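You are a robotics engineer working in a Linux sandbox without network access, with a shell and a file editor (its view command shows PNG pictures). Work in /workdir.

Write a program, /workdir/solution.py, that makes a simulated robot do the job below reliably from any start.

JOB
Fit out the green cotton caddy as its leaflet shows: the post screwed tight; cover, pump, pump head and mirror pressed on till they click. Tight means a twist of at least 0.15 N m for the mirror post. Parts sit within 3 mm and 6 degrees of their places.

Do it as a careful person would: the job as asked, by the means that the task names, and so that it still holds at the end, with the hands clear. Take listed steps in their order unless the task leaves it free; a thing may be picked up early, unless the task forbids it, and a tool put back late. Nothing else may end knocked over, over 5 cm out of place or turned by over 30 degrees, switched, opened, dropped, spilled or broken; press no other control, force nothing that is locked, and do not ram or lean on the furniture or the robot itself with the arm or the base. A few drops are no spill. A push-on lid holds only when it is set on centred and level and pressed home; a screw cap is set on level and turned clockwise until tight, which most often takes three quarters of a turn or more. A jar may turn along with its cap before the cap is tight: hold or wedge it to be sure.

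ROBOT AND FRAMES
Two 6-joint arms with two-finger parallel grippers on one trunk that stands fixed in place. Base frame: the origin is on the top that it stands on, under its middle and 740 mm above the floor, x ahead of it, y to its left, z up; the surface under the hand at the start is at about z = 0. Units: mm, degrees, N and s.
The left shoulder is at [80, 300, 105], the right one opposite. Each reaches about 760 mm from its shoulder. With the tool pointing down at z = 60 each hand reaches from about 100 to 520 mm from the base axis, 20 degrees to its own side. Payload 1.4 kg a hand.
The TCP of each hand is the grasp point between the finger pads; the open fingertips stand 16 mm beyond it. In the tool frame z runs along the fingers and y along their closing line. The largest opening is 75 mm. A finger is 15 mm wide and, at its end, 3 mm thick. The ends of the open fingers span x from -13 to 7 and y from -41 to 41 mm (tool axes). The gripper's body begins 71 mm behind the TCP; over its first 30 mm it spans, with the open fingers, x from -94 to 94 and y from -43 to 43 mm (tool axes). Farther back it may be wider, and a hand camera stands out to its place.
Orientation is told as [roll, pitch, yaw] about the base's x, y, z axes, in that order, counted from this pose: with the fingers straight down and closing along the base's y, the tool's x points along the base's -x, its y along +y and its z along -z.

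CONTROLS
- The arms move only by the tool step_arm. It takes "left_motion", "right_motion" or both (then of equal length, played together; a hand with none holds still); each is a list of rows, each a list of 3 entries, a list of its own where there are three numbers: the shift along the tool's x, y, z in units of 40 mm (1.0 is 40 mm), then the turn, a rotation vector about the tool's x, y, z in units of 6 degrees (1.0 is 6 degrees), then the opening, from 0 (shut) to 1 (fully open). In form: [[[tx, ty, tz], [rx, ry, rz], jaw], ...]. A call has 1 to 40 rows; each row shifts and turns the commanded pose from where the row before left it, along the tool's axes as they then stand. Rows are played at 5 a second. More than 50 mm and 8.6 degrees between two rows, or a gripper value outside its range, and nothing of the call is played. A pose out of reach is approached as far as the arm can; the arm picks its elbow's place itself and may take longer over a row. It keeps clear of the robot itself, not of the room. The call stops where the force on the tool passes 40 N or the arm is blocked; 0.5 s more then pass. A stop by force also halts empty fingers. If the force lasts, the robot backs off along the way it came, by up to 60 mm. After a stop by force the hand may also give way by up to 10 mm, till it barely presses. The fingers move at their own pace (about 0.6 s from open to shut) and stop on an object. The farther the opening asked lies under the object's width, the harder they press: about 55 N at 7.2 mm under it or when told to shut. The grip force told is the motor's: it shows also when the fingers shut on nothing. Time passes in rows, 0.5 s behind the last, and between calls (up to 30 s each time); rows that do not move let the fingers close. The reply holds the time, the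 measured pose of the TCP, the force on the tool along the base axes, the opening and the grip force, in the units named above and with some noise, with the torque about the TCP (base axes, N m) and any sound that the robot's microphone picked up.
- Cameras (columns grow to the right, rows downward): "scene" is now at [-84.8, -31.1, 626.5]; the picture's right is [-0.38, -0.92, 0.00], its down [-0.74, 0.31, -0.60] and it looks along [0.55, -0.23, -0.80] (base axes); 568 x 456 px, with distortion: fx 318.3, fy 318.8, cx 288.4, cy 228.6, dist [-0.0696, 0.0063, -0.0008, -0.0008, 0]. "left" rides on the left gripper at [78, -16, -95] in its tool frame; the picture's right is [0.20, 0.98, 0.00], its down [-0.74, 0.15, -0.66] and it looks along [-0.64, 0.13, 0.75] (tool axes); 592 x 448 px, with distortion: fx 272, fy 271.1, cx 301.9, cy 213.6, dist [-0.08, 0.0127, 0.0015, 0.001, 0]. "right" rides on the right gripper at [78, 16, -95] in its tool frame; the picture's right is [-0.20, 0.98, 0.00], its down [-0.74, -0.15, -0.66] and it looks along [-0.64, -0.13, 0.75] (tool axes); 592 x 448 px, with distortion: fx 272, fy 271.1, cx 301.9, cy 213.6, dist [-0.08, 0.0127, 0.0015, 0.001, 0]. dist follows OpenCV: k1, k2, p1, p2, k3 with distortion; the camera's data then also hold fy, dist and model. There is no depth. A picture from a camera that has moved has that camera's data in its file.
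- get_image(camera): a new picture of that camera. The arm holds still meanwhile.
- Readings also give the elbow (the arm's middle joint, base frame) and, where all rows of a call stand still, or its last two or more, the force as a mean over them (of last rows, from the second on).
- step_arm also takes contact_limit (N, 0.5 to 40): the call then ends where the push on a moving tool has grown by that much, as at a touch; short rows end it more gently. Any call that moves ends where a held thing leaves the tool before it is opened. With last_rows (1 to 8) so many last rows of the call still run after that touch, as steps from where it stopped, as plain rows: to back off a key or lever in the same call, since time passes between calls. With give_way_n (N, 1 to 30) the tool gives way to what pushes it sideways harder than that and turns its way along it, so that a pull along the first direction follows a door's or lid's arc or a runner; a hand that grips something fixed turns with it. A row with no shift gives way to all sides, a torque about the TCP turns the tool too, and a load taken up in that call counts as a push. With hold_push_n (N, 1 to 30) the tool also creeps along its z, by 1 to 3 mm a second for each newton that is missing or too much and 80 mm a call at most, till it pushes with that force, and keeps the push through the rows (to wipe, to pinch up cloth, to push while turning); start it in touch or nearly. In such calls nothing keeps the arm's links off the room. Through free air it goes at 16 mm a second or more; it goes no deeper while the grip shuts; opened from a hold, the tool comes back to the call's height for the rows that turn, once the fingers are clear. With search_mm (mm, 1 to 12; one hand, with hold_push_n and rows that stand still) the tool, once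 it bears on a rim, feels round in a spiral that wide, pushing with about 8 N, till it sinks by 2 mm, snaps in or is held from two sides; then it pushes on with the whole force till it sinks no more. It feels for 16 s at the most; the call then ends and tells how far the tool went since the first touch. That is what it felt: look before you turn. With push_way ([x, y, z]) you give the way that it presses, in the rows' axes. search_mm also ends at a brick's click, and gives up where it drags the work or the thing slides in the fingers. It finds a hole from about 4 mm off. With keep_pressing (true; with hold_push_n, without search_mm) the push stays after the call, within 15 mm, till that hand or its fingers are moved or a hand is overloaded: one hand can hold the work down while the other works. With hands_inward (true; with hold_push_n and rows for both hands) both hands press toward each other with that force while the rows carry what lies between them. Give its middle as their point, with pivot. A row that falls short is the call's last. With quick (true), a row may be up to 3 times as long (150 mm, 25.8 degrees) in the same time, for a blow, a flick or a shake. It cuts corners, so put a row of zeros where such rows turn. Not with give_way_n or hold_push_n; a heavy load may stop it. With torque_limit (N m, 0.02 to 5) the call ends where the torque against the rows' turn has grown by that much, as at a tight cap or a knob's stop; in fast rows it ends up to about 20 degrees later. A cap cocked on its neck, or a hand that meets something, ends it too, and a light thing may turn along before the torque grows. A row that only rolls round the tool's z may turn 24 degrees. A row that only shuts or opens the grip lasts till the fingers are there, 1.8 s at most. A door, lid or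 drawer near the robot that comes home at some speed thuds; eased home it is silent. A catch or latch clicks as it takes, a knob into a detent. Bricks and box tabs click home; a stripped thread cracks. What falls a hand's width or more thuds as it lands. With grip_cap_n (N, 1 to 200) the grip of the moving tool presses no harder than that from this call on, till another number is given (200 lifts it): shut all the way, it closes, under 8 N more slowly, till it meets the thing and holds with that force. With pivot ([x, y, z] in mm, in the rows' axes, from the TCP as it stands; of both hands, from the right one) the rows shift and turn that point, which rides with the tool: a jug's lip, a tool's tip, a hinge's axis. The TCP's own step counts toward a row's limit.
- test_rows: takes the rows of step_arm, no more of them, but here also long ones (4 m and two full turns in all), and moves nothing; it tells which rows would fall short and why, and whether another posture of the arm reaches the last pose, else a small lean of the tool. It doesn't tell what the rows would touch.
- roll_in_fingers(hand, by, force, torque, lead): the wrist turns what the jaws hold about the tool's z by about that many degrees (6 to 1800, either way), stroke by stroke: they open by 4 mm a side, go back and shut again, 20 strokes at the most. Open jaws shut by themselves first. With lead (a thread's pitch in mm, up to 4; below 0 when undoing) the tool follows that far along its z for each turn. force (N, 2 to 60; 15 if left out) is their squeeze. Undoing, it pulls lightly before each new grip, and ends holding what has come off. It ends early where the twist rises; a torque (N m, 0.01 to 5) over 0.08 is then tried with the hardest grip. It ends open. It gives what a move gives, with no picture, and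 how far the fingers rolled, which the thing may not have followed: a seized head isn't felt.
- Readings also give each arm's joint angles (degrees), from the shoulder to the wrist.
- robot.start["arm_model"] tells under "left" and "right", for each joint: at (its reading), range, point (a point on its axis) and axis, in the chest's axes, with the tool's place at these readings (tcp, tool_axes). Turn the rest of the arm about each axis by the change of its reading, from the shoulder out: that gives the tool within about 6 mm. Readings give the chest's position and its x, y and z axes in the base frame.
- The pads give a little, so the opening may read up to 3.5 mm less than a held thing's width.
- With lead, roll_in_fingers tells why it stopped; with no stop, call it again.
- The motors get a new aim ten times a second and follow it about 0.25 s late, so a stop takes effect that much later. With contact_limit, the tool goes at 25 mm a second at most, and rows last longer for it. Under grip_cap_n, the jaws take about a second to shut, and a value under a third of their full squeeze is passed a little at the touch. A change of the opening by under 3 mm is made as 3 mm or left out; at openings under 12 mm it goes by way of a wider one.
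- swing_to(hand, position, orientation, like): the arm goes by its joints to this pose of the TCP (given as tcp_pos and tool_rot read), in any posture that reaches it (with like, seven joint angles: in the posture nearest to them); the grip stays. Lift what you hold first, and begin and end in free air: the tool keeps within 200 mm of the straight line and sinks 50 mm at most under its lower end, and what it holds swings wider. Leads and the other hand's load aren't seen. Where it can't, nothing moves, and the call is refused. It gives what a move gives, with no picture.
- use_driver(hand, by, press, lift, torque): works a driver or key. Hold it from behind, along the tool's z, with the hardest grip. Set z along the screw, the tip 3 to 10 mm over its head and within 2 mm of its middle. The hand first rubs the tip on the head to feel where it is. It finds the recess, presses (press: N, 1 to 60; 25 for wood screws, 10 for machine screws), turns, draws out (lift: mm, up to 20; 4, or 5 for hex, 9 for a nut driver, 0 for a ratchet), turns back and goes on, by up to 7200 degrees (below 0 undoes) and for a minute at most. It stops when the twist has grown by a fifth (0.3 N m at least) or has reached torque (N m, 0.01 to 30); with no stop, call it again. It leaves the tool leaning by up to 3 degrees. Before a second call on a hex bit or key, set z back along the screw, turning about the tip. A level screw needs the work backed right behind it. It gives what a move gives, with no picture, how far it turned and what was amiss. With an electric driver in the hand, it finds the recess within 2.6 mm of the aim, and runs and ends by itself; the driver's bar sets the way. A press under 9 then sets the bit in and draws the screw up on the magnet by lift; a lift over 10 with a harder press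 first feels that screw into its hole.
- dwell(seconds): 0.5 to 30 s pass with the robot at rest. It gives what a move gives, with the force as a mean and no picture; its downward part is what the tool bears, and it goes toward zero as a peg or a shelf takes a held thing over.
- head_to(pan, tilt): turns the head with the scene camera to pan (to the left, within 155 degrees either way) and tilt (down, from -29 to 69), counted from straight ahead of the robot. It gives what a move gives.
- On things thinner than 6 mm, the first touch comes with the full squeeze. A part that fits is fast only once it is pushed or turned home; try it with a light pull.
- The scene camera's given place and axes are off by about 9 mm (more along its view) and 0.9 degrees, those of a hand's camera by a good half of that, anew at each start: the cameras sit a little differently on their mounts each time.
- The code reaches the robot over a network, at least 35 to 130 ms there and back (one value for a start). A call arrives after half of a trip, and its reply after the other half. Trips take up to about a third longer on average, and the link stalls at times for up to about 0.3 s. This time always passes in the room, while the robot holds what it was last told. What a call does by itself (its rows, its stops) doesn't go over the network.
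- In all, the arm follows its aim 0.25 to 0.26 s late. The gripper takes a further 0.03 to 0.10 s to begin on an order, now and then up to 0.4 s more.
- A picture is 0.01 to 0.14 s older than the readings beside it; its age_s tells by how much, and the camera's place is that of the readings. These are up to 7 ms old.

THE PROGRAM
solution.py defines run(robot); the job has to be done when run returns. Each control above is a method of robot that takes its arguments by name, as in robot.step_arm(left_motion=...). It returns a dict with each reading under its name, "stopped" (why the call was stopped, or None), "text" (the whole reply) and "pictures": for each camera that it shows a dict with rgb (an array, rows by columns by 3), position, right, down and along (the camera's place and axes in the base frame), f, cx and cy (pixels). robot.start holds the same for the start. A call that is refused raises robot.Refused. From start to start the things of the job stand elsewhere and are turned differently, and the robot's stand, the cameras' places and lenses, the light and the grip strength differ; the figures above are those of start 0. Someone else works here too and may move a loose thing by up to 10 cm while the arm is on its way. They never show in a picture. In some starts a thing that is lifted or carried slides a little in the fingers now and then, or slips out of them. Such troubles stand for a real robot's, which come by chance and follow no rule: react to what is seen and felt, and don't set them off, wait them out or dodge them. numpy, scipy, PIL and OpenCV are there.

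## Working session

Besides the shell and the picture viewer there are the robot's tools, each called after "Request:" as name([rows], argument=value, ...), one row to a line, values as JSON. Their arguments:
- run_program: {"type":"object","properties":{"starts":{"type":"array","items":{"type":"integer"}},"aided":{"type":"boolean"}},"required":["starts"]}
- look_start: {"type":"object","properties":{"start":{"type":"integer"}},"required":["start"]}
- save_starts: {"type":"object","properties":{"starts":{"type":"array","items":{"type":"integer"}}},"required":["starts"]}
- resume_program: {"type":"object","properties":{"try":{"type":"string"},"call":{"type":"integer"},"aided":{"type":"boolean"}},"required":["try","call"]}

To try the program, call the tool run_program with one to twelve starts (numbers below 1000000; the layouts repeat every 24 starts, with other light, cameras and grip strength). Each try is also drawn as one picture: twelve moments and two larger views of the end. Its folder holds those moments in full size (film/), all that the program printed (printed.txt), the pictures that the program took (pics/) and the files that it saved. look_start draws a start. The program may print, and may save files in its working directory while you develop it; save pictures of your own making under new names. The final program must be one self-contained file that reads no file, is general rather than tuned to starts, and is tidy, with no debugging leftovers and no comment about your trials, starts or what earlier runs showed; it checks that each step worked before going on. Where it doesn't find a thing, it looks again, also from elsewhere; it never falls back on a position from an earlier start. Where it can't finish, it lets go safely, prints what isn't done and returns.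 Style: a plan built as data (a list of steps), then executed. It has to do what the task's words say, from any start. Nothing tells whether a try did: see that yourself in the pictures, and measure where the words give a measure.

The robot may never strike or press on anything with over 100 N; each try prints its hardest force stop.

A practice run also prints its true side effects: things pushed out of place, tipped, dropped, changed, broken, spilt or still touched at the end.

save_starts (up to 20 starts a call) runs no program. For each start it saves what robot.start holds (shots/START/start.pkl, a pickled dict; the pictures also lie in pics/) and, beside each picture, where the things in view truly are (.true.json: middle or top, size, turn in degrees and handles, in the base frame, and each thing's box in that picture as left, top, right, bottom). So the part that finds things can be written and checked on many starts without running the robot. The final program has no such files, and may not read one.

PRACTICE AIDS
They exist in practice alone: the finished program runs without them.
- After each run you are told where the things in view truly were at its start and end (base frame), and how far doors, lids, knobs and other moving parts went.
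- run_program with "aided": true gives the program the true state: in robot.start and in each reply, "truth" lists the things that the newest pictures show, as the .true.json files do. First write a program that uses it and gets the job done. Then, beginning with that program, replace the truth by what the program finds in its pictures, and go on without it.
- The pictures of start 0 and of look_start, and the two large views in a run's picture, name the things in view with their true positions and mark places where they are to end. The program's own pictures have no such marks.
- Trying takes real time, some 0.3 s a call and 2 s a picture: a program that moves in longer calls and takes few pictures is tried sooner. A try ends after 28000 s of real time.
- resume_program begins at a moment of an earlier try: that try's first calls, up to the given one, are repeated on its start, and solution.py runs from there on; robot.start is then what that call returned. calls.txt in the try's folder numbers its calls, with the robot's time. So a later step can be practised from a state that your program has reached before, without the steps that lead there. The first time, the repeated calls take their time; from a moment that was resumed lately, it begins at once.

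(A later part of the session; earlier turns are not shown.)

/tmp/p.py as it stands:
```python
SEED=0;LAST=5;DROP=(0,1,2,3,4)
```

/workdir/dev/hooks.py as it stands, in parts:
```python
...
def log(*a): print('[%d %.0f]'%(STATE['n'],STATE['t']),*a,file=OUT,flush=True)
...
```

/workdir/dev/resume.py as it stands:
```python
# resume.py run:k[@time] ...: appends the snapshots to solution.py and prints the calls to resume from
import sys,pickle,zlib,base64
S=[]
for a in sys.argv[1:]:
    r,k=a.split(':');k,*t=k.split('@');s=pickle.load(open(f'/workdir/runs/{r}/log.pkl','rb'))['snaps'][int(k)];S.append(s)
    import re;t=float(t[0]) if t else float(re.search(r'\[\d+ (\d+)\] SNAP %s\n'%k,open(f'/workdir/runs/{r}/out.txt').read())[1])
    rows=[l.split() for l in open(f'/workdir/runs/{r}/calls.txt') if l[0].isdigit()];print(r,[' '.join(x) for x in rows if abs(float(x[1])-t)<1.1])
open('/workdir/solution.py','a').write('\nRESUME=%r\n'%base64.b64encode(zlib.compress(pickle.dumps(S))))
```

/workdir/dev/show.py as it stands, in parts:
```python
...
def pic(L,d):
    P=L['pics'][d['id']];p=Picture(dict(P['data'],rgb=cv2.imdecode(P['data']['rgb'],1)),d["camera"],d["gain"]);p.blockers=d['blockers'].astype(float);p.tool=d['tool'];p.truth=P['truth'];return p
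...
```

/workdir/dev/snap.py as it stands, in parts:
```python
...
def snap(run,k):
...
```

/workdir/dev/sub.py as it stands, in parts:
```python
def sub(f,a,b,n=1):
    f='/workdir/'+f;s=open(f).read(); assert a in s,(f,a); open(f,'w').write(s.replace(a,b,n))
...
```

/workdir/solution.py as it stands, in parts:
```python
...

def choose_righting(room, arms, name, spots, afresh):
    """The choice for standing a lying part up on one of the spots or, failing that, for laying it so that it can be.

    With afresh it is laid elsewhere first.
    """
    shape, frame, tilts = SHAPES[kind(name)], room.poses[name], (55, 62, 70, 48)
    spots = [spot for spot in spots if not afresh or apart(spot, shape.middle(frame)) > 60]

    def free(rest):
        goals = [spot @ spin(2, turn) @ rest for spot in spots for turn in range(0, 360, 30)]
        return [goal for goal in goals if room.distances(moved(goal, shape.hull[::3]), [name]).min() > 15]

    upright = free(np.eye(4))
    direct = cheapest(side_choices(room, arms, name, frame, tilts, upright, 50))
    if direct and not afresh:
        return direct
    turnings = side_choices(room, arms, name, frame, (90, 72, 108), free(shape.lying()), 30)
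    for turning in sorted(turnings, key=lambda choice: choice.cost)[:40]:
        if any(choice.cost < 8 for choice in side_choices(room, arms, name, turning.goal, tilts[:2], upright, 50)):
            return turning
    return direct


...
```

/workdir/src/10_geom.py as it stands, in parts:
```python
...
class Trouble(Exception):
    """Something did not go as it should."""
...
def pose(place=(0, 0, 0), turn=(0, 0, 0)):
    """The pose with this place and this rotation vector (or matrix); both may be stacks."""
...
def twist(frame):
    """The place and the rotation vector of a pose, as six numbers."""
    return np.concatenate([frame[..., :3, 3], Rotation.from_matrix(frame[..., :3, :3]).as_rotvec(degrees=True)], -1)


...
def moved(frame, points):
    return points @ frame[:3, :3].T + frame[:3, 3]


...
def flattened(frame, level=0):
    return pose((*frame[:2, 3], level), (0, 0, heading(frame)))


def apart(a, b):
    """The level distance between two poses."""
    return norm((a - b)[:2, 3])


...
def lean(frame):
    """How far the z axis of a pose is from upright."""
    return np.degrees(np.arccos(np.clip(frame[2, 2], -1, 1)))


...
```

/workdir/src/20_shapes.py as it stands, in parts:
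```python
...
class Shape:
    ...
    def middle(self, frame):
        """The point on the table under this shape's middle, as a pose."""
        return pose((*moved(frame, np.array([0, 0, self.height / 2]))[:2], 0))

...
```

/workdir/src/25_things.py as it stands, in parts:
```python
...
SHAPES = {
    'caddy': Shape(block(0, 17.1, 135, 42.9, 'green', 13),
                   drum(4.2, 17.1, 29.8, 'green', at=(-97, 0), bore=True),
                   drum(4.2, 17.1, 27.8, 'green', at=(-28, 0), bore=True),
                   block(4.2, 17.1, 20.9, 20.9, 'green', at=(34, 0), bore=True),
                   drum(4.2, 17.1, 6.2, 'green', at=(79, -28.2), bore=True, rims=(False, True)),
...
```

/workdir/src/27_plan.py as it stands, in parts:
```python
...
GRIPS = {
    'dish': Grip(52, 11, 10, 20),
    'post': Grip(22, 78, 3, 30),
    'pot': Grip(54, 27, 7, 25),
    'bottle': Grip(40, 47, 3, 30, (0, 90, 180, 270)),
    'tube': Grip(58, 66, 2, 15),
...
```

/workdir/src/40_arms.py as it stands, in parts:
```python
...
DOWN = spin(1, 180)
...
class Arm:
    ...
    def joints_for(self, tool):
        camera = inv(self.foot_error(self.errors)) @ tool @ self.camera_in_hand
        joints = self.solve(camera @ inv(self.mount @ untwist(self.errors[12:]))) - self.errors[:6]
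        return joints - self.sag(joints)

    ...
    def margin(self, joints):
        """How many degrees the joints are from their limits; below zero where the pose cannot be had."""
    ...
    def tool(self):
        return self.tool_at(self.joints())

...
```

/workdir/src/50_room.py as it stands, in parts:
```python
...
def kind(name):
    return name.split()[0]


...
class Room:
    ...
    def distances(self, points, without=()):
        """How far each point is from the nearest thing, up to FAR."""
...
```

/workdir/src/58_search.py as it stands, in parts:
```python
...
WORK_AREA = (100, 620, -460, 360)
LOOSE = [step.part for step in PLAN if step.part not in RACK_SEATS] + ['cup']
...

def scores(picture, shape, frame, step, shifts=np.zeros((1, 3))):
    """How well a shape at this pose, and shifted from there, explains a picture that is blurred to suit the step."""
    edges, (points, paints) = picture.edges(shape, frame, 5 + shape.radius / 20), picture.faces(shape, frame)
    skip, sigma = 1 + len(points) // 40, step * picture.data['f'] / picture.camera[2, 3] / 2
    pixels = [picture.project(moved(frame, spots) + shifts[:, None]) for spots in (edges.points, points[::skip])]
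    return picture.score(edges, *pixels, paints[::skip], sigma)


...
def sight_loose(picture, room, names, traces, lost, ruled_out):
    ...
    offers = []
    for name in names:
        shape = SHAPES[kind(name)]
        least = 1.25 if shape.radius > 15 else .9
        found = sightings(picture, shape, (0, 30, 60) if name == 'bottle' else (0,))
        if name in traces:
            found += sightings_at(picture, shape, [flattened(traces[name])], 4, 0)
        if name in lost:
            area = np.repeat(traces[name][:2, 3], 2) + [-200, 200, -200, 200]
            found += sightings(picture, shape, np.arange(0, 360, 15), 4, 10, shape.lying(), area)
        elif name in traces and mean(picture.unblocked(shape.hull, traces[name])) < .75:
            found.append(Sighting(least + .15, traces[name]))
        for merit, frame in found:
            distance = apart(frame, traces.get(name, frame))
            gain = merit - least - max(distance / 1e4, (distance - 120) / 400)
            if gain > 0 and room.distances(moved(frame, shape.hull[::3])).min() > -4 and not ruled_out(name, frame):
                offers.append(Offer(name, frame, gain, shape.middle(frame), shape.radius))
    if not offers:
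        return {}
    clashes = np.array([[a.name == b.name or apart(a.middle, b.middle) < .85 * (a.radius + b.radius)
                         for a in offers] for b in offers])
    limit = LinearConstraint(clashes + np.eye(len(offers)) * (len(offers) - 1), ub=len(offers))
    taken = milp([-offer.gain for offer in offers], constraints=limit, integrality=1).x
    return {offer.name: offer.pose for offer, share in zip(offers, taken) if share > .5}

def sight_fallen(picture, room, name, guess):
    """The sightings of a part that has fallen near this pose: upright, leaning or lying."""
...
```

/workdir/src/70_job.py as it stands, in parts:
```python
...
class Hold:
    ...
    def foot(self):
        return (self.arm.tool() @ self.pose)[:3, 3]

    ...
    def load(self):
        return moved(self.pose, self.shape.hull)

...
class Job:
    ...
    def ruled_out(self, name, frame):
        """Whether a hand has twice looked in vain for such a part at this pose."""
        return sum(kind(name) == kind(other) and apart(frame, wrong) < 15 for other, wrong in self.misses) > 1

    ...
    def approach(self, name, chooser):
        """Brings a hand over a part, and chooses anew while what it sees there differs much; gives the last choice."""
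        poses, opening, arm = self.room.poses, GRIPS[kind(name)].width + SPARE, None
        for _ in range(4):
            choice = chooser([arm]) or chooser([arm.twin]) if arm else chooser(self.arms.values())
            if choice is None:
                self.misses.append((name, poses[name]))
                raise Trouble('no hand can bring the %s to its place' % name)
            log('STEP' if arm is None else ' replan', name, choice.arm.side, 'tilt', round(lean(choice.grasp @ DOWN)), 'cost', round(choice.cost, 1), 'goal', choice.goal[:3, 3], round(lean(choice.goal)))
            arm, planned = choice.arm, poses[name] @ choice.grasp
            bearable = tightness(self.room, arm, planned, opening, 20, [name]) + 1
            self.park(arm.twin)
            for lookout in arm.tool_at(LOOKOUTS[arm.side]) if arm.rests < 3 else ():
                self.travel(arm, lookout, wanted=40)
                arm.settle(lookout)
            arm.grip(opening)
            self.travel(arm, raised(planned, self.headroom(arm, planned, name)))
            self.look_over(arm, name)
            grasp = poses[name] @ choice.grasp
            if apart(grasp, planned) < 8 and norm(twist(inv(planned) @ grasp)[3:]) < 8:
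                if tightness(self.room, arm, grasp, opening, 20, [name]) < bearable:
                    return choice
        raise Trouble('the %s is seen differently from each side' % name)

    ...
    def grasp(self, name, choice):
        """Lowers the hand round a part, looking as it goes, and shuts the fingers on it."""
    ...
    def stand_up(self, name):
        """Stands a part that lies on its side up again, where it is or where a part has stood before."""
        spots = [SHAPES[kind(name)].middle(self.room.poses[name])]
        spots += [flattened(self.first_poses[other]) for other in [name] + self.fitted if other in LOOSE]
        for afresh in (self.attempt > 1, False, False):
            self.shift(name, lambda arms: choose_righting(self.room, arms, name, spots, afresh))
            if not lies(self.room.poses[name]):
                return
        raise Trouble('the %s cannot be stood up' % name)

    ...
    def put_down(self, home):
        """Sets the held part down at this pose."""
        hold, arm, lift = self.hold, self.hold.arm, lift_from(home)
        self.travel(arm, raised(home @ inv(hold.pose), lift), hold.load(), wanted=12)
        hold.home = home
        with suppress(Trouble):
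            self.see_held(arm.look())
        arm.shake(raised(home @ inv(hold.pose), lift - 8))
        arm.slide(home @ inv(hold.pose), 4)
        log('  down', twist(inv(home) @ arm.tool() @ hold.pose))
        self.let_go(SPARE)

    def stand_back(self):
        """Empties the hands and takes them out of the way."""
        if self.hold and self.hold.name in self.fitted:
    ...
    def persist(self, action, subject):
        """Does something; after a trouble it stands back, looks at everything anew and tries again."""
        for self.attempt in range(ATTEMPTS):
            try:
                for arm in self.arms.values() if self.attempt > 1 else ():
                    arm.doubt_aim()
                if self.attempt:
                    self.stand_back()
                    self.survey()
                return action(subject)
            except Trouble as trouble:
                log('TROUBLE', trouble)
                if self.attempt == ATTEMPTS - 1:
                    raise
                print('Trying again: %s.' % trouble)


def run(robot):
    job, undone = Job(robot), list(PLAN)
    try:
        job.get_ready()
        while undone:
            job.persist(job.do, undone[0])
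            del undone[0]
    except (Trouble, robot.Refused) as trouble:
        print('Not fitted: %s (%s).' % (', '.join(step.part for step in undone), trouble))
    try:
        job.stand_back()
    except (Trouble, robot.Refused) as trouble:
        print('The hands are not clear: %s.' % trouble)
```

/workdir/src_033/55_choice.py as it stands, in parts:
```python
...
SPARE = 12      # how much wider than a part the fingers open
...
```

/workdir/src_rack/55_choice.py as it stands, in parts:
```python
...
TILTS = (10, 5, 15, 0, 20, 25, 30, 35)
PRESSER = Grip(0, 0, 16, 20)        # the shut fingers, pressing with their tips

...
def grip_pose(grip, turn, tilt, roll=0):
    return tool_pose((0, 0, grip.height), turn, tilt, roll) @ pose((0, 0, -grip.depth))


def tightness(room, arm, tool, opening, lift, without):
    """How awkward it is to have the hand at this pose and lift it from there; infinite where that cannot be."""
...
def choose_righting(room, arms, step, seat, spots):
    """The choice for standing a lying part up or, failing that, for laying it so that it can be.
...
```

View /workdir/v/s.png

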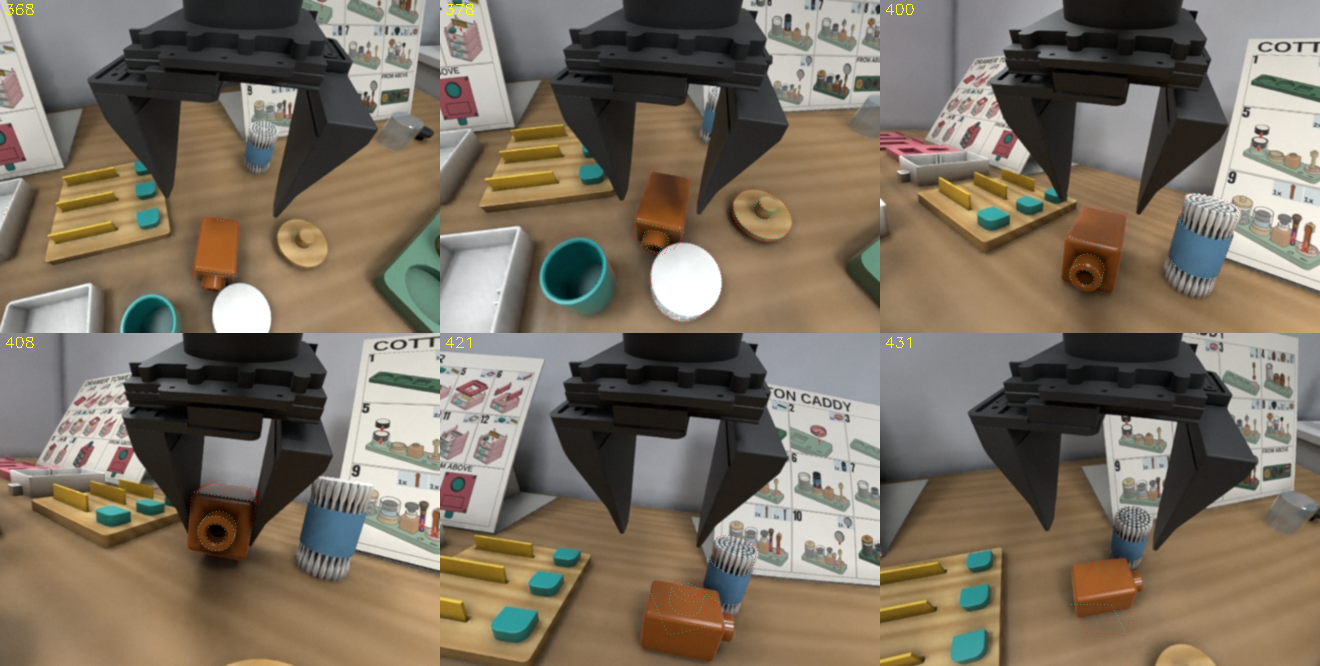

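```bash
cd /workdir/dev; cat > g2.py <<'E'
from snap import *
cases=[('043_start82','039_start82',1,'post',174),('044_start87','039_start87',3,'bottle',431),('045_start88','039_start88',3,'bottle',385),('045_start88','039_start88',4,'tube',516)]
for run,base,k,name,n in cases:
    _,room,arms,S=snap(base,k);L=load(run)
    f=[f for f in L['fits'] if f['n']==n and f['name']==kind(name)][0];p=pic(L,f['pics'][0])
    frame=max(sight_fallen(p,room,name,f['guess']),key=lambda s:s.merit).pose;room.poses[name]=frame;sh=SHAPES[name]
    print(run,name,frame[:3,3].round(),frame[:3,2].round(2))
    grip,up=GRIPS[name],np.degrees(np.arctan2(frame[2,1],frame[2,0]));grip=grip._replace(depth=max(grip.depth,20-frame[2,3]-grip.height*frame[2,2]))
    for arm in arms.values():
      for side in (1,-1):
        print('  ',arm.side,side,[(t,round(float(tightness(room,arm,frame@grip_pose(grip,up+90+90*side,t*side),grip.width+SPARE,30,[name])),1),round(float(arm.margin(arm.joints_for(frame@grip_pose(grip,up+90+90*side,t*side)))))) for t in (48,55,62,70,80,90,100,108,120)])
    first=S['job']['first_poses'];spots=[sh.middle(frame)]+[flattened(first[o]) for o in [name]+S['job']['fitted'] if o in LOOSE]
    grid=[pose((x,y,0)) for x in range(200,460,50) for y in range(-250,201,50)]
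    for sp in (spots,grid):
        t0=time.time();c=choose_righting(room,arms.values(),name,sp,False);print('  ',len(sp),c and (round(c.cost,1),c.arm.side,c.goal[:3,3].round(),round(lean(c.goal)),round(lean(c.grasp@DOWN))),round(time.time()-t0))
E
timeout 550 python g2.py 2>&1 | cut -c1-220
```

```text
043_start82 post [ 263. -205.   12.] [ 0.05 -1.    0.01]
   right 1 [(48, inf, 27), (55, inf, 30), (62, inf, 32), (70, inf, 34), (80, inf, 35), (90, inf, 35), (100, inf, 31), (108, inf, 24), (120, inf, 13)]
   right -1 [(48, inf, 2), (55, inf, 9), (62, inf, 16), (70, inf, 23), (80, inf, 32), (90, inf, 35), (100, inf, 34), (108, inf, 32), (120, inf, 29)]
   left 1 [(48, inf, -99), (55, inf, -99), (62, inf, -99), (70, inf, -99), (80, inf, -99), (90, inf, -99), (100, inf, -99), (108, inf, -99), (120, inf, -99)]
   left -1 [(48, inf, -99), (55, inf, -99), (62, inf, -99), (70, inf, -99), (80, inf, -99), (90, inf, -99), (100, inf, -99), (108, inf, -39), (120, inf, -40)]
   3 None 0
   60 None 1
044_start87 bottle [438. 117.  20.] [-0.11 -0.99 -0.  ]
   right 1 [(48, inf, -20), (55, inf, -18), (62, inf, -17), (70, inf, -18), (80, inf, -19), (90, inf, -20), (100, inf, -23), (108, inf, -99), (120, inf, -99)]
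   right -1 [(48, inf, 60), (55, inf, 52), (62, inf, 42), (70, inf, 28), (80, inf, -2), (90, inf, -99), (100, inf, -99), (108, inf, -99), (120, inf, -99)]
   left 1 [(48, inf, -99), (55, inf, -99), (62, inf, -99), (70, inf, -4), (80, inf, 8), (90, inf, 17), (100, inf, 25), (108, inf, 30), (120, inf, 38)]
   left -1 [(48, inf, -24), (55, inf, -11), (62, inf, -6), (70, inf, -2), (80, inf, 3), (90, inf, 7), (100, 4.0, 10), (108, 7.4, 13), (120, inf, 16)]
   5 (np.float64(10.5), 'left', array([460., 143.,  20.]), 90, 108) 1
   60 (np.float64(10.2), 'left', array([417., 130.,  20.]), 90, 108) 7
045_start88 bottle [394.  25.  21.] [ 0.23 -0.97 -0.02]
   right 1 [(48, inf, 24), (55, inf, 22), (62, inf, 20), (70, inf, 18), (80, 1.4, 15), (90, 0.0, 11), (100, 0.0, 7), (108, inf, 4), (120, inf, -3)]
   right -1 [(48, inf, 39), (55, inf, 36), (62, inf, 33), (70, 2.0, 28), (80, 0.0, 23), (90, 0.0, 16), (100, inf, 8), (108, inf, 0), (120, inf, -18)]
   left 1 [(48, inf, -99), (55, inf, -99), (62, inf, -99), (70, inf, -99), (80, inf, -99), (90, inf, -99), (100, 0.1, 15), (108, 0.0, 30), (120, 0.3, 49)]
   left -1 [(48, inf, -99), (55, inf, -99), (62, inf, -99), (70, inf, -99), (80, inf, -25), (90, inf, -22), (100, inf, -21), (108, inf, -20), (120, inf, -20)]
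   5 None 16
   60 (np.float64(2.9), 'left', array([350.,  34.,  20.]), 90, 108) 12
045_start88 tube [334. 223.  29.] [-0.63  0.78  0.01]
   right 1 [(48, inf, -99), (55, inf, -99), (62, inf, -99), (70, inf, -99), (80, inf, -99), (90, inf, -99), (100, inf, -99), (108, inf, -99), (120, inf, -99)]
   right -1 [(48, inf, -99), (55, inf, -99), (62, inf, -99), (70, inf, -99), (80, inf, -99), (90, inf, -99), (100, inf, -99), (108, inf, -99), (120, inf, -99)]
   left 1 [(48, inf, 14), (55, inf, 12), (62, inf, 8), (70, inf, 3), (80, inf, -3), (90, inf, -9), (100, inf, -15), (108, inf, -20), (120, inf, -27)]
   left -1 [(48, inf, 21), (55, inf, 22), (62, inf, 23), (70, inf, 24), (80, inf, 26), (90, inf, 29), (100, inf, 25), (108, inf, 19), (120, inf, 10)]
   6 None 0
   60 None 1
```

```bash
cd /workdir; python - <<'E'
exec(open('/workdir/dev/sub.py').read())
sub('src/55_choice.py','''def choose_righting(room, arms, name, spots, afresh):
    """The choice for standing a lying part up on one of the spots or, failing that, for laying it so that it can be.

    With afresh it is laid elsewhere first.
    """
    shape, frame, tilts = SHAPES[kind(name)], room.poses[name], (55, 62, 70, 48)
    spots = [spot for spot in spots if not afresh or apart(spot, shape.middle(frame)) > 60]
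''','''def choose_righting(room, arms, name, afresh):
    """The choice for standing a lying part up on a free spot or, failing that, for laying it so that it can be.

    With afresh it is laid elsewhere first.
    """
    shape, frame, tilts = SHAPES[kind(name)], room.poses[name], (55, 62, 70, 48)
    spots = [spot for spot in SPOTS if not afresh or apart(spot, shape.middle(frame)) > 60]
''')
sub('src/55_choice.py','''PRESSER =''','''SPOTS = [pose((x, y, 0)) for x in range(200, 421, 44) for y in range(-250, 151, 50)]      # for setting things aside
PRESSER =''')
sub('src/70_job.py','''        """Stands a part that lies on its side up again, where it is or where a part has stood before."""
        spots = [SHAPES[kind(name)].middle(self.room.poses[name])]
        spots += [flattened(self.first_poses[other]) for other in [name] + self.fitted if other in LOOSE]
''','''        """Stands a part that lies on its side up again."""
''')
sub('src/70_job.py','name, spots, afresh)','name, afresh)')
sub('src/70_job.py','''                self.misses.append((name, poses[name]))
                raise Trouble('no hand''','''                raise Trouble('no hand''')
sub('src/70_job.py','''        hold.home = home
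        with suppress(Trouble):''','''        with suppress(Trouble):''')
sub('src/70_job.py','''        log('  down', twist(inv(home) @ arm.tool() @ hold.pose))
''','''        log('  down', twist(inv(home) @ arm.tool() @ hold.pose))
        if home is not hold.home and hold.foot()[2] > home[2, 3] + 8:
            raise Trouble('the %s cannot be set down there' % hold.name)
        hold.home = home
''')
sub('src/58_search.py','''            area = np.repeat(traces[name][:2, 3], 2) + [-200, 200, -200, 200]
''','''            area = np.repeat(traces[name][:2, 3], 2) + [-200, 200, -200, 200]
''')
sub('src/58_search.py','''            if gain > 0 and room.distances(moved(frame, shape.hull[::3])).min() > -4 and not ruled_out(name, frame):
                offers''','''            free = in_work_area(shape.middle(frame)) and room.distances(moved(frame, shape.hull[::3])).min() > -4
            if gain > 0 and free and not ruled_out(name, frame):
                offers''')
sub('src/58_search.py','''def scores(picture''','''def in_work_area(frame):
    x0, x1, y0, y1 = WORK_AREA
    return x0 - 40 < frame[0, 3] < x1 and y0 - 40 < frame[1, 3] < y1


def scores(picture''')
E
sed -n 1,97p src/10_geom.py; cat src/60_setup.py
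```

```text
"""Fit out the cotton caddy as its leaflet shows.

The things are found by matching shape models to the pictures. Each arm is first calibrated against the caddy.
Then PLAN is worked off: a part is fetched, measured in the fingers, set in its place and checked there.
Lengths are in mm and angles in degrees; a pose is a 4 x 4 matrix.
"""
from collections import namedtuple
from contextlib import suppress
from itertools import product

import cv2
import numpy as np
from numpy.linalg import inv, norm
from scipy.optimize import LinearConstraint, least_squares, milp
from scipy.spatial.transform import Rotation


class Trouble(Exception):
    """Something did not go as it should."""


# ---------------------------------------------------------------- poses

def pose(place=(0, 0, 0), turn=(0, 0, 0)):
    """The pose with this place and this rotation vector (or matrix); both may be stacks."""
    place, turn = np.asarray(place, float), np.asarray(turn, float)
    if turn.shape != (3, 3):
        turn = Rotation.from_rotvec(turn, degrees=True).as_matrix()
    result = np.zeros(np.broadcast_shapes(place.shape[:-1], turn.shape[:-2]) + (4, 4))
    result[..., :3, :3], result[..., :3, 3], result[..., 3, 3] = turn, place, 1
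    return result


def spin(axis, angle):
    """A turn about the x, y or z axis (0, 1, 2); the angle may be an array."""
    angle = np.radians(angle)
    result = np.tile(np.eye(4), np.shape(angle) + (1, 1))
    a, b = (axis + 1) % 3, (axis + 2) % 3
    result[..., a, a] = result[..., b, b] = np.cos(angle)
    result[..., b, a], result[..., a, b] = np.sin(angle), -np.sin(angle)
    return result


def twist(frame):
    """The place and the rotation vector of a pose, as six numbers."""
    return np.concatenate([frame[..., :3, 3], Rotation.from_matrix(frame[..., :3, :3]).as_rotvec(degrees=True)], -1)


def untwist(six):
    return pose(six[:3], six[3:])


def moved(frame, points):
    return points @ frame[:3, :3].T + frame[:3, 3]


def raised(frame, height):
    return pose((0, 0, height)) @ frame


def flattened(frame, level=0):
    return pose((*frame[:2, 3], level), (0, 0, heading(frame)))


def apart(a, b):
    """The level distance between two poses."""
    return norm((a - b)[:2, 3])


def heading(frame):
    return np.degrees(np.arctan2(frame[1, 0], frame[0, 0]))


def lean(frame):
    """How far the z axis of a pose is from upright."""
    return np.degrees(np.arccos(np.clip(frame[2, 2], -1, 1)))


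def lies(frame):
    return lean(frame) > 45


def wrap(angle, period=360):
    return (angle + period / 2) % period - period / 2


def unit(vectors):
    return vectors / (norm(vectors, axis=-1, keepdims=True) + 1e-9)


def between(start, end, step=25, turn=6):
    """Poses on the straight way from start (left out) to end."""
    shift, angle = end[:3, 3] - start[:3, 3], twist(inv(start) @ end)[3:]
    count = int(max(1, np.ceil(norm(shift) / step), np.ceil(norm(angle) / turn)))
    return [pose(shift * k) @ start @ pose(turn=angle * k) for k in np.arange(1, count + 1) / count]


# ---------------------------------------------------------------- getting ready

PARKS = {'left': tool_pose((195, 490, 220), 50, 25), 'right': tool_pose((195, -490, 220), -50, 25)}
HEAD_VIEWS = ((-10, 52), (12, 58), (-28, 55))
LOOKOUTS = {'left': np.array([[-30, -18, 104, 76, 89, -22], [-12, 0, 89, 76, 108, 82]], float),     # joint angles
            'right': np.array([[30, -18, 104, 76, 91, 22], [12, 0, 89, 76, 72, -82]], float)}


def caddy_views(arm, room, count):
    """Varied joint angles at which the hand's camera sees the whole caddy, in an order that is short to go through."""
    caddy, random = room.poses['caddy'], np.random.default_rng(1)
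    points = hand_points(arm, 75)[::2]
    places = random.uniform([150, -220, 120], [460, 220, 200], (6000, 3)) + [0, caddy[1, 3], 0]
    offsets = places - arm.foot[:3, 3]
    roll, tilt, yaw = random.uniform([-18, 0, -95], [18, 38, 95], (len(places), 3)).T
    tools = (pose(places) @ spin(2, np.degrees(np.arctan2(offsets[:, 1], offsets[:, 0]))) @ spin(0, roll)
             @ spin(1, -tilt) @ spin(2, yaw) @ DOWN)
    joints = arm.joints_for(tools)
    ends = inv(tools @ arm.camera_in_hand) @ caddy @ np.array([[-120, 0, 17, 1], [120, 0, 17, 1]]).T
    x, y = ends[:, 0] / ends[:, 2], ends[:, 1] / ends[:, 2]
    good = ((ends[:, 2] > 50) & (norm(ends[:, :3], axis=1) < 400) & (abs(x) < .95) & (y > -.7) & (y < .1)).all(1)
    joints = joints[good & (arm.margin(joints) > 6) & (joints[:, 2] > 45) & (norm(offsets[:, :2], axis=1) > 200)][:150]
    joints = np.array([q for q in joints if room.clearance(arm, q[None], points) > 38])
    if len(joints) < count:
        raise Trouble('the %s hand has no view of the caddy' % arm.side)
    chosen, weights = [joints[np.argmin(norm(joints - np.median(joints, 0), axis=1))]], [1, 1, 1, 1, 1.5, .5]
    while len(chosen) < count:
        chosen.append(joints[np.argmax(norm((joints[:, None] - chosen) * weights, axis=2).min(1))])
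    tour = [chosen.pop(0)]
    while chosen:
        tour.append(chosen.pop(int(np.argmin(abs(chosen - tour[-1]).max(1)))))
    return tour
```

```bash
cd /workdir; grep -l "Refused\|Traceback" runs/*/out.txt | tr '\n' ' '; cat src/40_arms.py
```

```text
runs/023_start0/out.txt runs/027_start36/out.txt runs/030_start24/out.txt runs/030_start41/out.txt runs/030_start5/out.txt runs/030_start51/out.txt runs/030_start52/out.txt runs/030_start53/out.txt runs/030_start54/out.txt runs/030_start55/out.txt # ---------------------------------------------------------------- arms

DOWN = spin(1, 180)
FRICTION = np.array([.3, .65, -.5, .33, .42, .33])     # the dead band of each joint, signed as it is shaken
STIFFNESS = np.array([1.4, 1.4, 1.4, .175, .175, .175])  # N m per degree
SAG = np.array([0, .04, 0, .3, .9, .2])                # degrees per N m that the encoders miss
SETTLE = (3.6, -3.1, 2.7, -2.3, 1.9, -1.6, 1.4, -1.2, 1, -.8, .5, 0)
GENTLE = (2, -1.8, 1.6, -1.4, 1.2, -1, .8, -.5, 0)
AIM_DOUBT = np.diag([20., 20, 20, 2, 2, 2]) ** 2       # the covariance of the robot's aim when it is not known
# The usual size and spread of an arm's errors: joint zeros, its foot's pose and its camera's pose.
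USUAL_ERRORS = np.r_[0, 0, 0, 1.5, 0, 0, 0, 0, -4, .15, -.8, 0, np.zeros(6)]
ERROR_SPREAD = np.r_[1, .5, .5, 2.5, 2, 2.5, 15, 15, 2.5, .25, .35, 1, 4, 4, 6, .35, .35, .35]


HAND_CORNERS = np.array([(x, y * side, z, 1) for side in (-1, 0, 1) for x, y, z in
                         ((7, 40, 16), (-13, 40, 16), (-94, 45, -60), (-94, 45, -130), (98, 34, -80), (98, 34, -125))])


def tool_pose(place, yaw, tilt=0, roll=0):
    """The tool pointing down, then tilted away from its camera, rolled sideways and turned by yaw."""
    return pose(place) @ spin(2, yaw) @ spin(0, roll) @ spin(1, -tilt) @ DOWN


def camera_pose(data):
    left, _, right = np.linalg.svd(np.array([data['right'], data['down'], data['along']]).T)
    return pose(data['position'], left @ right)


class Arm:
    """One arm. Poses are true ones, as far as it is calibrated, unless they are called nominal."""

    def __init__(self, robot, side):
        self.robot, self.side, self.reply, self.opening, self.twin = robot, side, robot.start, 75, None
        model, self.used = robot.start['arm_model'][side], [0, 1, 3, 4, 5, 6]
        points, axes, self.limits, at = (np.array(model[key])[self.used] for key in ('point', 'axis', 'range', 'at'))
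        centre = points[5] + axes[5] * ((points[4] - points[5]) @ axes[5])
        links = np.diff(np.vstack([points[1:4], centre]), axis=0)
        self.foot = pose(np.r_[points[0, :2], points[1, 2]] + robot.start['chest position'])
        self.lengths = np.r_[norm(points[1, :2] - points[0, :2]), norm(links, axis=1)]
        self.bend = np.degrees(np.arccos(unit(links[0]) @ unit(links[1]))) - at[2]
        self.limits[2, 0] = 15 - self.bend
        self.flange = pose(np.array(model['tool_axes']) @ (model['tcp'] - centre))
        self.signs = np.where([1, 0, 0, 0, 1, 1], np.sign(axes[0, 2]), 1)
        self.lose_aim()
        self.mounts = [twist(inv(self.aim) @ camera_pose(robot.start['pictures'][side]))]
        self.mount = self.camera_in_hand = untwist(self.mounts[0])
        self.errors, self.clicked, self.gains = USUAL_ERRORS.copy(), False, []

    # ---- kinematics

    def chain(self, joints):
        """The nominal frames of the shoulder, the elbow, the two bends of the wrist and the tool."""
        q, (out, upper, fore, drop) = np.moveaxis(joints, -1, 0), self.lengths
        shoulder = self.foot @ spin(2, q[0]) @ pose((out, 0, 0)) @ spin(1, q[1])
        elbow = shoulder @ pose((0, 0, upper)) @ spin(1, q[2] + self.bend)
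        wrist = elbow @ pose((0, 0, fore)) @ spin(1, q[3] - self.bend)
        side = wrist @ pose((0, 0, drop)) @ spin(0, q[4] - 90)
        return shoulder, elbow, wrist, side, side @ spin(2, q[5]) @ self.flange

    def solve(self, nominal):
        """The joint angles for a nominal pose of the tool; not numbers where it is out of reach."""
        (out, upper, fore, drop), centre = self.lengths, inv(self.foot) @ nominal @ inv(self.flange)
        swing = np.degrees(np.arctan2(centre[..., 1, 3], centre[..., 0, 3]))
        m = spin(2, -swing) @ centre
        pitch = np.arctan2(m[..., 0, 2], m[..., 2, 2]) % (2 * np.pi)
        x, z = m[..., 0, 3] - out - drop * np.sin(pitch), m[..., 2, 3] - drop * np.cos(pitch)
        cosine = (x * x + z * z - upper ** 2 - fore ** 2) / (2 * upper * fore)
        elbow = np.arccos(np.where(abs(cosine) < 1, cosine, np.nan))
        shoulder = np.arctan2(x, z) - np.arctan2(fore * np.sin(elbow), upper + fore * np.cos(elbow))
        angles = [np.radians(swing), shoulder, elbow, pitch - shoulder - elbow,
                  np.arccos(m[..., 1, 2]), np.arctan2(m[..., 1, 0], m[..., 1, 1])]
        return np.degrees(np.stack(angles, -1)) + [0, 0, -self.bend, self.bend, 0, 0]

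    def torques(self, joints, point, force):
        """The joint torques (N m) of a force on the hand at this point."""
        shoulder, elbow, wrist, side, tool = self.chain(joints)
        hinges = ((self.foot + 0 * tool, 2), (shoulder, 1), (elbow, 1), (wrist, 1), (side, 0), (side, 2))
        return np.stack([(np.cross(point - frame[..., :3, 3], force) * frame[..., :3, axis]).sum(-1)
                         for frame, axis in hinges], -1) / 1000

    def sag(self, joints):
        frames = self.chain(joints)
        at = [frame[..., :3, 3] for frame in frames[:4]] + [(frames[4] @ [-40, 0, -85, 1])[..., :3]]
        masses = (((at[0] + at[1]) / 2, 1.4), ((at[1] + at[2]) / 2, 1), ((at[2] + at[3]) / 2, .45), (at[3], .4),
                  (at[4], .7))
        return SAG * sum(self.torques(joints, point, [0, 0, -9.81 * mass]) * (np.arange(6) <= link + 1)
                         for link, (point, mass) in enumerate(masses))

    def foot_error(self, errors):
        return self.foot @ untwist(errors[6:12]) @ inv(self.foot)

    def camera_at(self, joints, errors=None):
        errors = self.errors if errors is None else errors
        nominal = self.chain(joints + errors[:6] + self.sag(joints))[-1]
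        return self.foot_error(errors) @ nominal @ self.mount @ untwist(errors[12:])

    def tool_at(self, joints):
        return self.camera_at(joints) @ inv(self.camera_in_hand)

    def joints_for(self, tool):
        camera = inv(self.foot_error(self.errors)) @ tool @ self.camera_in_hand
        joints = self.solve(camera @ inv(self.mount @ untwist(self.errors[12:]))) - self.errors[:6]
        return joints - self.sag(joints)

    def bearing(self, frame):
        """The heading from the arm's foot to a pose."""
        offset = (frame - self.foot)[:3, 3]
        return np.degrees(np.arctan2(offset[1], offset[0]))

    def margin(self, joints):
        """How many degrees the joints are from their limits; below zero where the pose cannot be had."""
        room = np.minimum(joints - self.limits[:, 0], self.limits[:, 1] - joints).min(-1)
        shoulder, *_, tool = self.chain(joints)
        for link, length, radius in ((self.foot, (-105, 0), 60), (shoulder, (0, 260), 36)):
            corners = np.swapaxes(inv(np.nan_to_num(link) + 1e-9 * np.eye(4)) @ tool @ HAND_CORNERS.T, -1, -2)[..., :3]
            corners[..., 2] -= np.clip(corners[..., 2], *length)
            room = np.minimum(room, (norm(corners, axis=-1).min(-1) - radius) / 3)
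        return np.nan_to_num(room, nan=-99)

    def calibrate(self, pictures, seen, caddy):
        """Fits the arm's errors to pictures of the caddy and its poses in their cameras; gives each one's misfit."""
        self.mount = untwist(np.mean(self.mounts, 0))
        joints = self.solve(np.array([camera_pose(data) for data in pictures]) @ inv(self.mount))

        def misfits(scaled):
            cameras = self.camera_at(joints, USUAL_ERRORS + scaled * ERROR_SPREAD)
            return twist(inv(caddy) @ cameras @ np.array(seen)) * [1, 1, 1, 2, 3, 3]

        def residuals(scaled):
            off = misfits(scaled) / .5
            return np.r_[(off / (1 + (off ** 2).mean(1, keepdims=True) / 9) ** .25).ravel(), scaled]

        best = least_squares(residuals, (self.errors - USUAL_ERRORS) / ERROR_SPREAD, max_nfev=15).x
        self.errors = USUAL_ERRORS + best * ERROR_SPREAD
        self.camera_in_hand = self.mount @ untwist(self.errors[12:])
        return norm(misfits(best), axis=1)

    # ---- readings

    def reading(self, name):
        return np.array(self.reply[self.side + '_' + name])

    def listen(self, reply):
        self.clicked |= 'heard: snap' in reply['text']
        return reply

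    def joints(self):
        turn = Rotation.from_euler('xyz', self.reading('tool_rot'), degrees=True).as_matrix()
        middle = np.array([0, 0, 0, 0, 90, 0])
        angles = middle + self.signs * (self.reading('joint angles')[self.used] - middle)
        return (self.solve(pose(self.reading('tcp_pos'), turn) @ DOWN) + angles) / 2

    def tool(self):
        return self.tool_at(self.joints())

    def planes(self):
        """The arm's links as they stand, to mind what they hide in a picture."""
        (shoulder, elbow, wrist, side, tool), (_, upper, fore, _) = self.chain(self.joints()), self.lengths
        links = ((self.foot, -105, 25, 50), (shoulder, 0, upper + 35, 40), (elbow, 0, fore, 35), (wrist, 0, 90, 35),
                 (side @ spin(1, -90), 0, 90, 35), (tool @ pose((-44, 0, 0)), -150, -60, 55),
                 (tool @ self.camera_in_hand, -30, 10, 25))
        return np.array([drum(z0, z1, radius, 'black', frame=frame).planes for frame, z0, z1, radius in links])

    def look(self):
        """A picture of the hand's camera, with the tool's pose that goes with it."""
        data = self.listen(self.robot.get_image(camera=self.side))['pictures'][self.side]
        joints = self.solve(camera_pose(data) @ inv(self.mount))
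        picture = Picture(data, self.camera_at(joints), np.median(self.gains, 0) if len(self.gains) > 4 else None)
        self.gains.append(picture.gain)
        picture.tool = self.tool_at(joints)
        picture.own = hand_shape(float(self.reading('width'))).planes @ inv(picture.tool)
        return picture

    # ---- motion

    def rows(self, path):
        """The rows that lead the aim through these joint angles, and where it then is."""
        rows, aim = [], self.aim
        for goal in self.chain(np.array(path))[-1]:
            for step in between(aim, goal, 48, 8.4):
                shift = twist(inv(aim) @ step)
                rows.append([list(shift[:3] / 40), list(shift[3:] / 6), self.opening / 75])
                aim = step
        return rows, aim

    def clears_robot(self, joints):
        """Whether the robot lets the hand, with open fingers, come this near to its own body."""
        shift = twist(inv(self.aim) @ self.chain(joints)[-1])
        reply = self.robot.test_rows(**{self.side + '_motion': [[list(shift[:3] / 40), list(shift[3:] / 6), 1]]})
        return 'no clear posture' not in reply['text'] or 'the other arm' in reply['text']

    def send(self, rows, **options):
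        self.reply = self.listen(self.robot.step_arm(**{self.side + '_motion': rows}, **options))
        return self.reply

    def play(self, path, extra=0):
        """Plays a path of joint angles, with the aim led by extra."""
        if not np.isfinite(path).all():
            raise Trouble('a pose is out of the %s hand\'s reach' % self.side)
        rows, self.aim = self.rows(path + extra)
        self.target = path[-1]
        for first in range(0, len(rows), 40):
            reply = self.send(rows[first:first + 40])
            if reply['stopped'] or 'out of reach' in reply['text']:
                self.twin.reply = reply
                self.twin.lose_aim()
                self.lose_aim()
                raise Trouble('the %s arm was stopped on its way' % self.side)

    def lose_aim(self):
        """After a stop the robot aims both arms at where they are."""
        self.target = self.joints()
        self.aim = self.chain(self.target)[-1]
        self.doubt_aim()

    def doubt_aim(self):
        self.doubt, self.rests = AIM_DOUBT, 0

    def line(self, goal, step=20):
        """The joint angles on the straight way to a pose of the tool."""
        return self.joints_for(np.array(between(self.tool_at(self.target), goal, step)))

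    def bends(self, joints, point, force=(0, 0, -1)):
        """How far the aim must lead the joints for the hand to exert this force through this point."""
        nominal = moved(inv(self.foot_error(self.errors)), point)
        return self.torques(joints + self.errors[:6], nominal, force) / STIFFNESS

    def follow(self, path, extra=0):
        """Plays a path closely, leading each joint by its friction."""
        lead, leads = np.zeros(6), []
        for change in np.diff(np.vstack([self.joints(), path]), axis=0):
            lead = np.clip(lead + 4 * change * abs(FRICTION), -.9 * abs(FRICTION), .9 * abs(FRICTION))
            leads.append(lead)
        self.play(path, extra + np.array(leads))

    def slide(self, goal, step=6):
        self.follow(self.line(goal, step))

    def descend(self, goal):
        """Comes to a pose from just above it, so that the joints' friction errs the same way each time."""
        last = self.joints_for(np.array([raised(goal, 4.5), goal]))
        self.follow(np.vstack([self.line(raised(goal, 9), 6), last]))

    def push(self, point, forces):
        """Stays where it is and presses down through this point with one force after the other."""
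        path = np.tile(self.target, (len(forces), 1))
        shakes = np.r_[np.resize([.8, -.8], len(forces) - 1), 0]
        self.play(path, np.outer(forces, self.bends(self.target, point)) + np.outer(shakes, FRICTION))

    def shake(self, goal, shakes=GENTLE):
        """Goes to a pose and ends with a dying shake, which works off the joints' friction."""
        path = self.line(goal)
        self.play(np.vstack([path[:-1], np.tile(path[-1], (len(shakes), 1))]),
                  np.outer(np.r_[np.zeros(len(path) - 1), shakes], FRICTION))

    def settle(self, goal):
        """Comes to rest at a pose in free air; what it then misses the pose by tells where the robot's aim is."""
        for _ in range(3):
            self.shake(goal, SETTLE)
            miss = self.joints() - self.target
            if (abs(miss / FRICTION) > 2.5).any():
                self.doubt_aim()
            rates = (self.solve(np.array([untwist(way / 100) for way in np.eye(6)]) @ self.aim) - self.target).T * 100
            gain = self.doubt @ rates.T @ inv(rates @ self.doubt @ rates.T + np.diag(FRICTION / 3) ** 2)
            self.aim, self.doubt = untwist(gain @ miss) @ self.aim, self.doubt - gain @ rates @ self.doubt
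            if (abs(miss / FRICTION) < 1.5).all():
                break
        self.rests += 1

    def grip(self, opening, force=200):
        """Moves the fingers and gives the width at which they stop."""
        self.opening = min(75, opening)
        self.send([[[0, 0, 0], [0, 0, 0], self.opening / 75]] * 3, grip_cap_n=force)
        return float(self.reading('width'))

    def shut(self, force):
        """Shuts the fingers, which takes a while when their force is capped."""
        self.grip(0, force)
        return self.grip(0, force)
```

```bash
cd /workdir; python - <<'E'
exec(open('/workdir/dev/sub.py').read())
sub('src/70_job.py','''            except Trouble as trouble:
                log('TROUBLE', trouble)''','''            except (Trouble, self.robot.Refused) as trouble:
                log('TROUBLE', trouble)''')
sub('src/70_job.py','''    except (Trouble, robot.Refused) as trouble:
        print('Not fitted''','''    except Exception as trouble:
        log(traceback.format_exc())
        print('Not fitted''')
E
echo "SEED=1;LAST=5;DROP=(0,1,2,3,4)" > /tmp/p.py; dev/build.sh dev/x8.py /tmp/p.py; python dev/resume.py 039_start82:0 039_start87:0 039_start88:0 039_start96:0 >/dev/null
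```

```text
(no output)
```

Request:
resume_program(try="039_start96", call=82, aided=true)

```text
start 96: the program ran to its end; ended at 1390 s after 1020 calls; force stops 0; side effects: none; picture: runs/046_start96/film.png
truly, at the start (base frame, mm): caddy base middle [257.0, -157.0, 16.0], turned -101.0 degrees; ring dish middle [370.0, -285.0, 7.0], turned -92.0 degrees; pad tube middle [263.0, 45.0, 39.0], turned -94.0 degrees; bud pot middle [414.0, -132.0, 20.0], turned -55.0 degrees; toner bottle middle [484.0, 115.0, 35.0], turned -83.0 degrees; cotton pad stack middle [222.0, 144.0, 15.0], turned -63.0 degrees; cotton pad stack middle [377.0, 137.0, 15.0], turned -98.0 degrees; cotton bud bundle middle [477.0, -35.0, 36.0], turned -128.0 degrees; tube lid middle [388.0, 21.0, 14.0], turned -83.0 degrees; face brush middle [313.0, -406.0, 78.0], turned -105.0 degrees; cream spatula middle [361.0, -419.0, 68.0], turned -15.0 degrees; mirror post middle [373.0, -213.0, 49.0], turned -81.0 degrees; toner pump middle [264.0, -392.0, 39.0], turned -105.0 degrees; bud cover middle [465.0, -240.0, 27.0], turned -98.0 degrees; pump head middle [479.0, -308.0, 11.0], turned -89.0 degrees; swivel mirror middle [416.0, -434.0, 84.0], turned -105.0 degrees
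truly, at the end (base frame, mm): caddy base middle [253.0, -158.0, 16.0], turned -102.0 degrees; ring dish middle [243.0, -257.0, 26.0], turned -93.0 degrees; pad tube middle [274.0, -64.0, 44.0], turned -76.0 degrees; bud pot middle [258.0, -131.0, 25.0], turned -41.0 degrees; toner bottle middle [245.0, -191.0, 40.0], turned 167.0 degrees; cotton pad stack middle [222.0, 144.0, 15.0], turned -63.0 degrees; cotton pad stack middle [377.0, 137.0, 15.0], turned -98.0 degrees; cotton bud bundle middle [477.0, -35.0, 36.0], turned -128.0 degrees; tube lid middle [388.0, 21.0, 14.0], turned -83.0 degrees; face brush middle [313.0, -406.0, 78.0], turned -105.0 degrees; cream spatula middle [361.0, -419.0, 68.0], turned -15.0 degrees; mirror post middle [244.0, -257.0, 71.0], turned -8.0 degrees; toner pump middle [264.0, -392.0, 39.0], turned -105.0 degrees; bud cover middle [465.0, -240.0, 27.0], turned -98.0 degrees; pump head middle [479.0, -308.0, 11.0], turned -89.0 degrees; swivel mirror middle [416.0, -434.0, 84.0], turned -105.0 degrees
Trying again: the caddy has been moved.
Trying again: dev drop.
Trying again: dev drop.
Trying again: dev drop.
Trying again: dev drop.
Trying again: dev drop.
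Trying again: the right arm was stopped on its way.
```

Request:
resume_program(try="039_start82", call=84, aided=true)

```text
start 82: the program ran to its end; ended at 1054 s after 591 calls; force stops 0; side effects: none; picture: runs/047_start82/film.png
truly, at the start (base frame, mm): caddy base middle [265.0, -53.0, 16.0], turned -85.0 degrees; ring dish middle [378.0, -96.0, 7.0], turned -89.0 degrees; pad tube middle [226.0, 140.0, 39.0], turned -70.0 degrees; bud pot middle [458.0, -42.0, 20.0], turned -80.0 degrees; toner bottle middle [485.0, 185.0, 35.0], turned -89.0 degrees; cotton pad stack middle [230.0, 244.0, 15.0], turned -82.0 degrees; cotton pad stack middle [318.0, 150.0, 15.0], turned -64.0 degrees; cotton bud bundle middle [413.0, 117.0, 36.0], turned -109.0 degrees; tube lid middle [373.0, 5.0, 14.0], turned -81.0 degrees; face brush middle [364.0, -311.0, 78.0], turned -104.0 degrees; cream spatula middle [412.0, -323.0, 68.0], turned -14.0 degrees; mirror post middle [198.0, -241.0, 49.0], turned -84.0 degrees; toner pump middle [315.0, -300.0, 39.0], turned -104.0 degrees; bud cover middle [468.0, -140.0, 27.0], turned -83.0 degrees; pump head middle [417.0, -220.0, 11.0], turned -79.0 degrees; swivel mirror middle [468.0, -336.0, 84.0], turned -104.0 degrees
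truly, at the end (base frame, mm): caddy base middle [266.0, -53.0, 16.0], turned -85.0 degrees; ring dish middle [286.0, -151.0, 26.0], turned -88.0 degrees; pad tube middle [257.0, 44.0, 44.0], turned -86.0 degrees; bud pot middle [263.0, -26.0, 25.0], turned -30.0 degrees; toner bottle middle [268.0, -87.0, 40.0], turned -175.0 degrees; cotton pad stack middle [230.0, 244.0, 15.0], turned -82.0 degrees; cotton pad stack middle [318.0, 150.0, 15.0], turned -64.0 degrees; cotton bud bundle middle [413.0, 117.0, 36.0], turned -109.0 degrees; tube lid middle [373.0, 5.0, 14.0], turned -81.0 degrees; face brush middle [364.0, -311.0, 78.0], turned -104.0 degrees; cream spatula middle [412.0, -323.0, 68.0], turned -14.0 degrees; mirror post middle [287.0, -151.0, 71.0], turned -29.0 degrees; toner pump middle [315.0, -300.0, 39.0], turned -104.0 degrees; bud cover middle [468.0, -140.0, 27.0], turned -83.0 degrees; pump head middle [417.0, -220.0, 11.0], turned -79.0 degrees; swivel mirror middle [468.0, -336.0, 84.0], turned -104.0 degrees
Trying again: dev drop.
Trying again: dev drop.
Trying again: the hand does not get down to the pot.
Trying again: dev drop.
Trying again: dev drop.
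Trying again: dev drop.
```

```bash
cd /workdir; for r in runs/046* runs/047*; do echo $r; grep "DROPPED\|TRUE\|RESULT\|TROUBLE\|Error" $r/out.txt | grep -v "dev drop" | cut -c1-130 | head -40; done
```

```text
runs/046_start96
[86 216] TROUBLE the caddy has been moved
[90 223]   TRUE dish [([370.0, -285.0, 7.0], 0)] seen (array([ 393.4, -292.9]), 0)
[103 269]   TRUE dish [([370.0, -285.0, 7.0], 0)] seen (array([ 393.4, -292.9]), 0)
[119 324] DROPPED dish 10 12 [ 293.9 -268.2   49.8]
[128 361]   TRUE dish [([285.0, -264.0, 19.0], 34)] seen (array([ 307.4, -272.1]), 90)
[171 456] RESULT ok dish
[191 485] DROPPED post 6 21 [ 358.3 -231.9   34.4]
[195 491]   TRUE post [([335.0, -225.0, 49.0], 0)] seen (array([ 356.8, -230.6]), 0)
[301 764] RESULT ok post
[319 792] DROPPED pot 11 14 [ 315.2 -131.2   34.7]
[330 812]   TRUE pot [([412.0, -129.0, 20.0], 0)] seen (array([ 436.1, -138. ]), 0)
[356 865] RESULT ok pot
[381 917] DROPPED bottle 5 37 [498.1  89.8  68.5]
[385 924]   TRUE bottle [([478.0, 96.0, 35.0], 0)] seen (array([512.5,  92.8]), 90)
[423 1008] RESULT ok bottle
[448 1052] DROPPED tube 6 10 [203.9 -35.7  26.8]
[451 1059]   TRUE tube [([155.0, -94.0, 29.0], 90)] seen (array([ 176.6, -102.2]), 90)
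[484 1159] TROUBLE the right arm was stopped on its way
[489 1173]   TRUE tube [([179.0, -41.0, 29.0], 90)] seen (array([200. , -50.6]), 90)
[572 1382] RESULT ok tube
runs/047_start82
[102 242] DROPPED dish 1 10 [ 366.8 -100.4   21. ]
[106 250]   TRUE dish [([370.0, -102.0, 7.0], 0)] seen (array([ 354.6, -102.7]), 90)
[137 320] RESULT ok dish
[156 348] DROPPED post 5 15 [ 166.  -159.9   27.1]
[160 355]   TRUE post [([171.0, -158.0, 49.0], 0)] seen (array([ 167. , -159.8]), 0)
[265 625] RESULT ok post
[278 647] TROUBLE the hand does not get down to the pot
[282 656]   TRUE pot [([458.0, -42.0, 20.0], 0)] seen (array([452.9, -44.1]), 0)
[300 703] DROPPED pot 4 23 [430.2 -30.2  34. ]
[307 720]   TRUE pot [([419.0, -43.0, 20.0], 0)] seen (array([409.5, -42.5]), 0)
[352 825] RESULT ok pot
[377 875] DROPPED bottle 3 32 [476.3 172.2  45.7]
[380 881]   TRUE bottle [([469.0, 188.0, 35.0], 0)] seen (array([461.8, 186.6]), 0)
[416 959] RESULT ok bottle
[435 984] DROPPED tube 1 9 [196.  115.4  21.8]
[446 1000]   TRUE tube [([224.0, 139.0, 39.0], 0)] seen (array([220.2, 136.9]), 0)
[472 1046] RESULT ok tube
```

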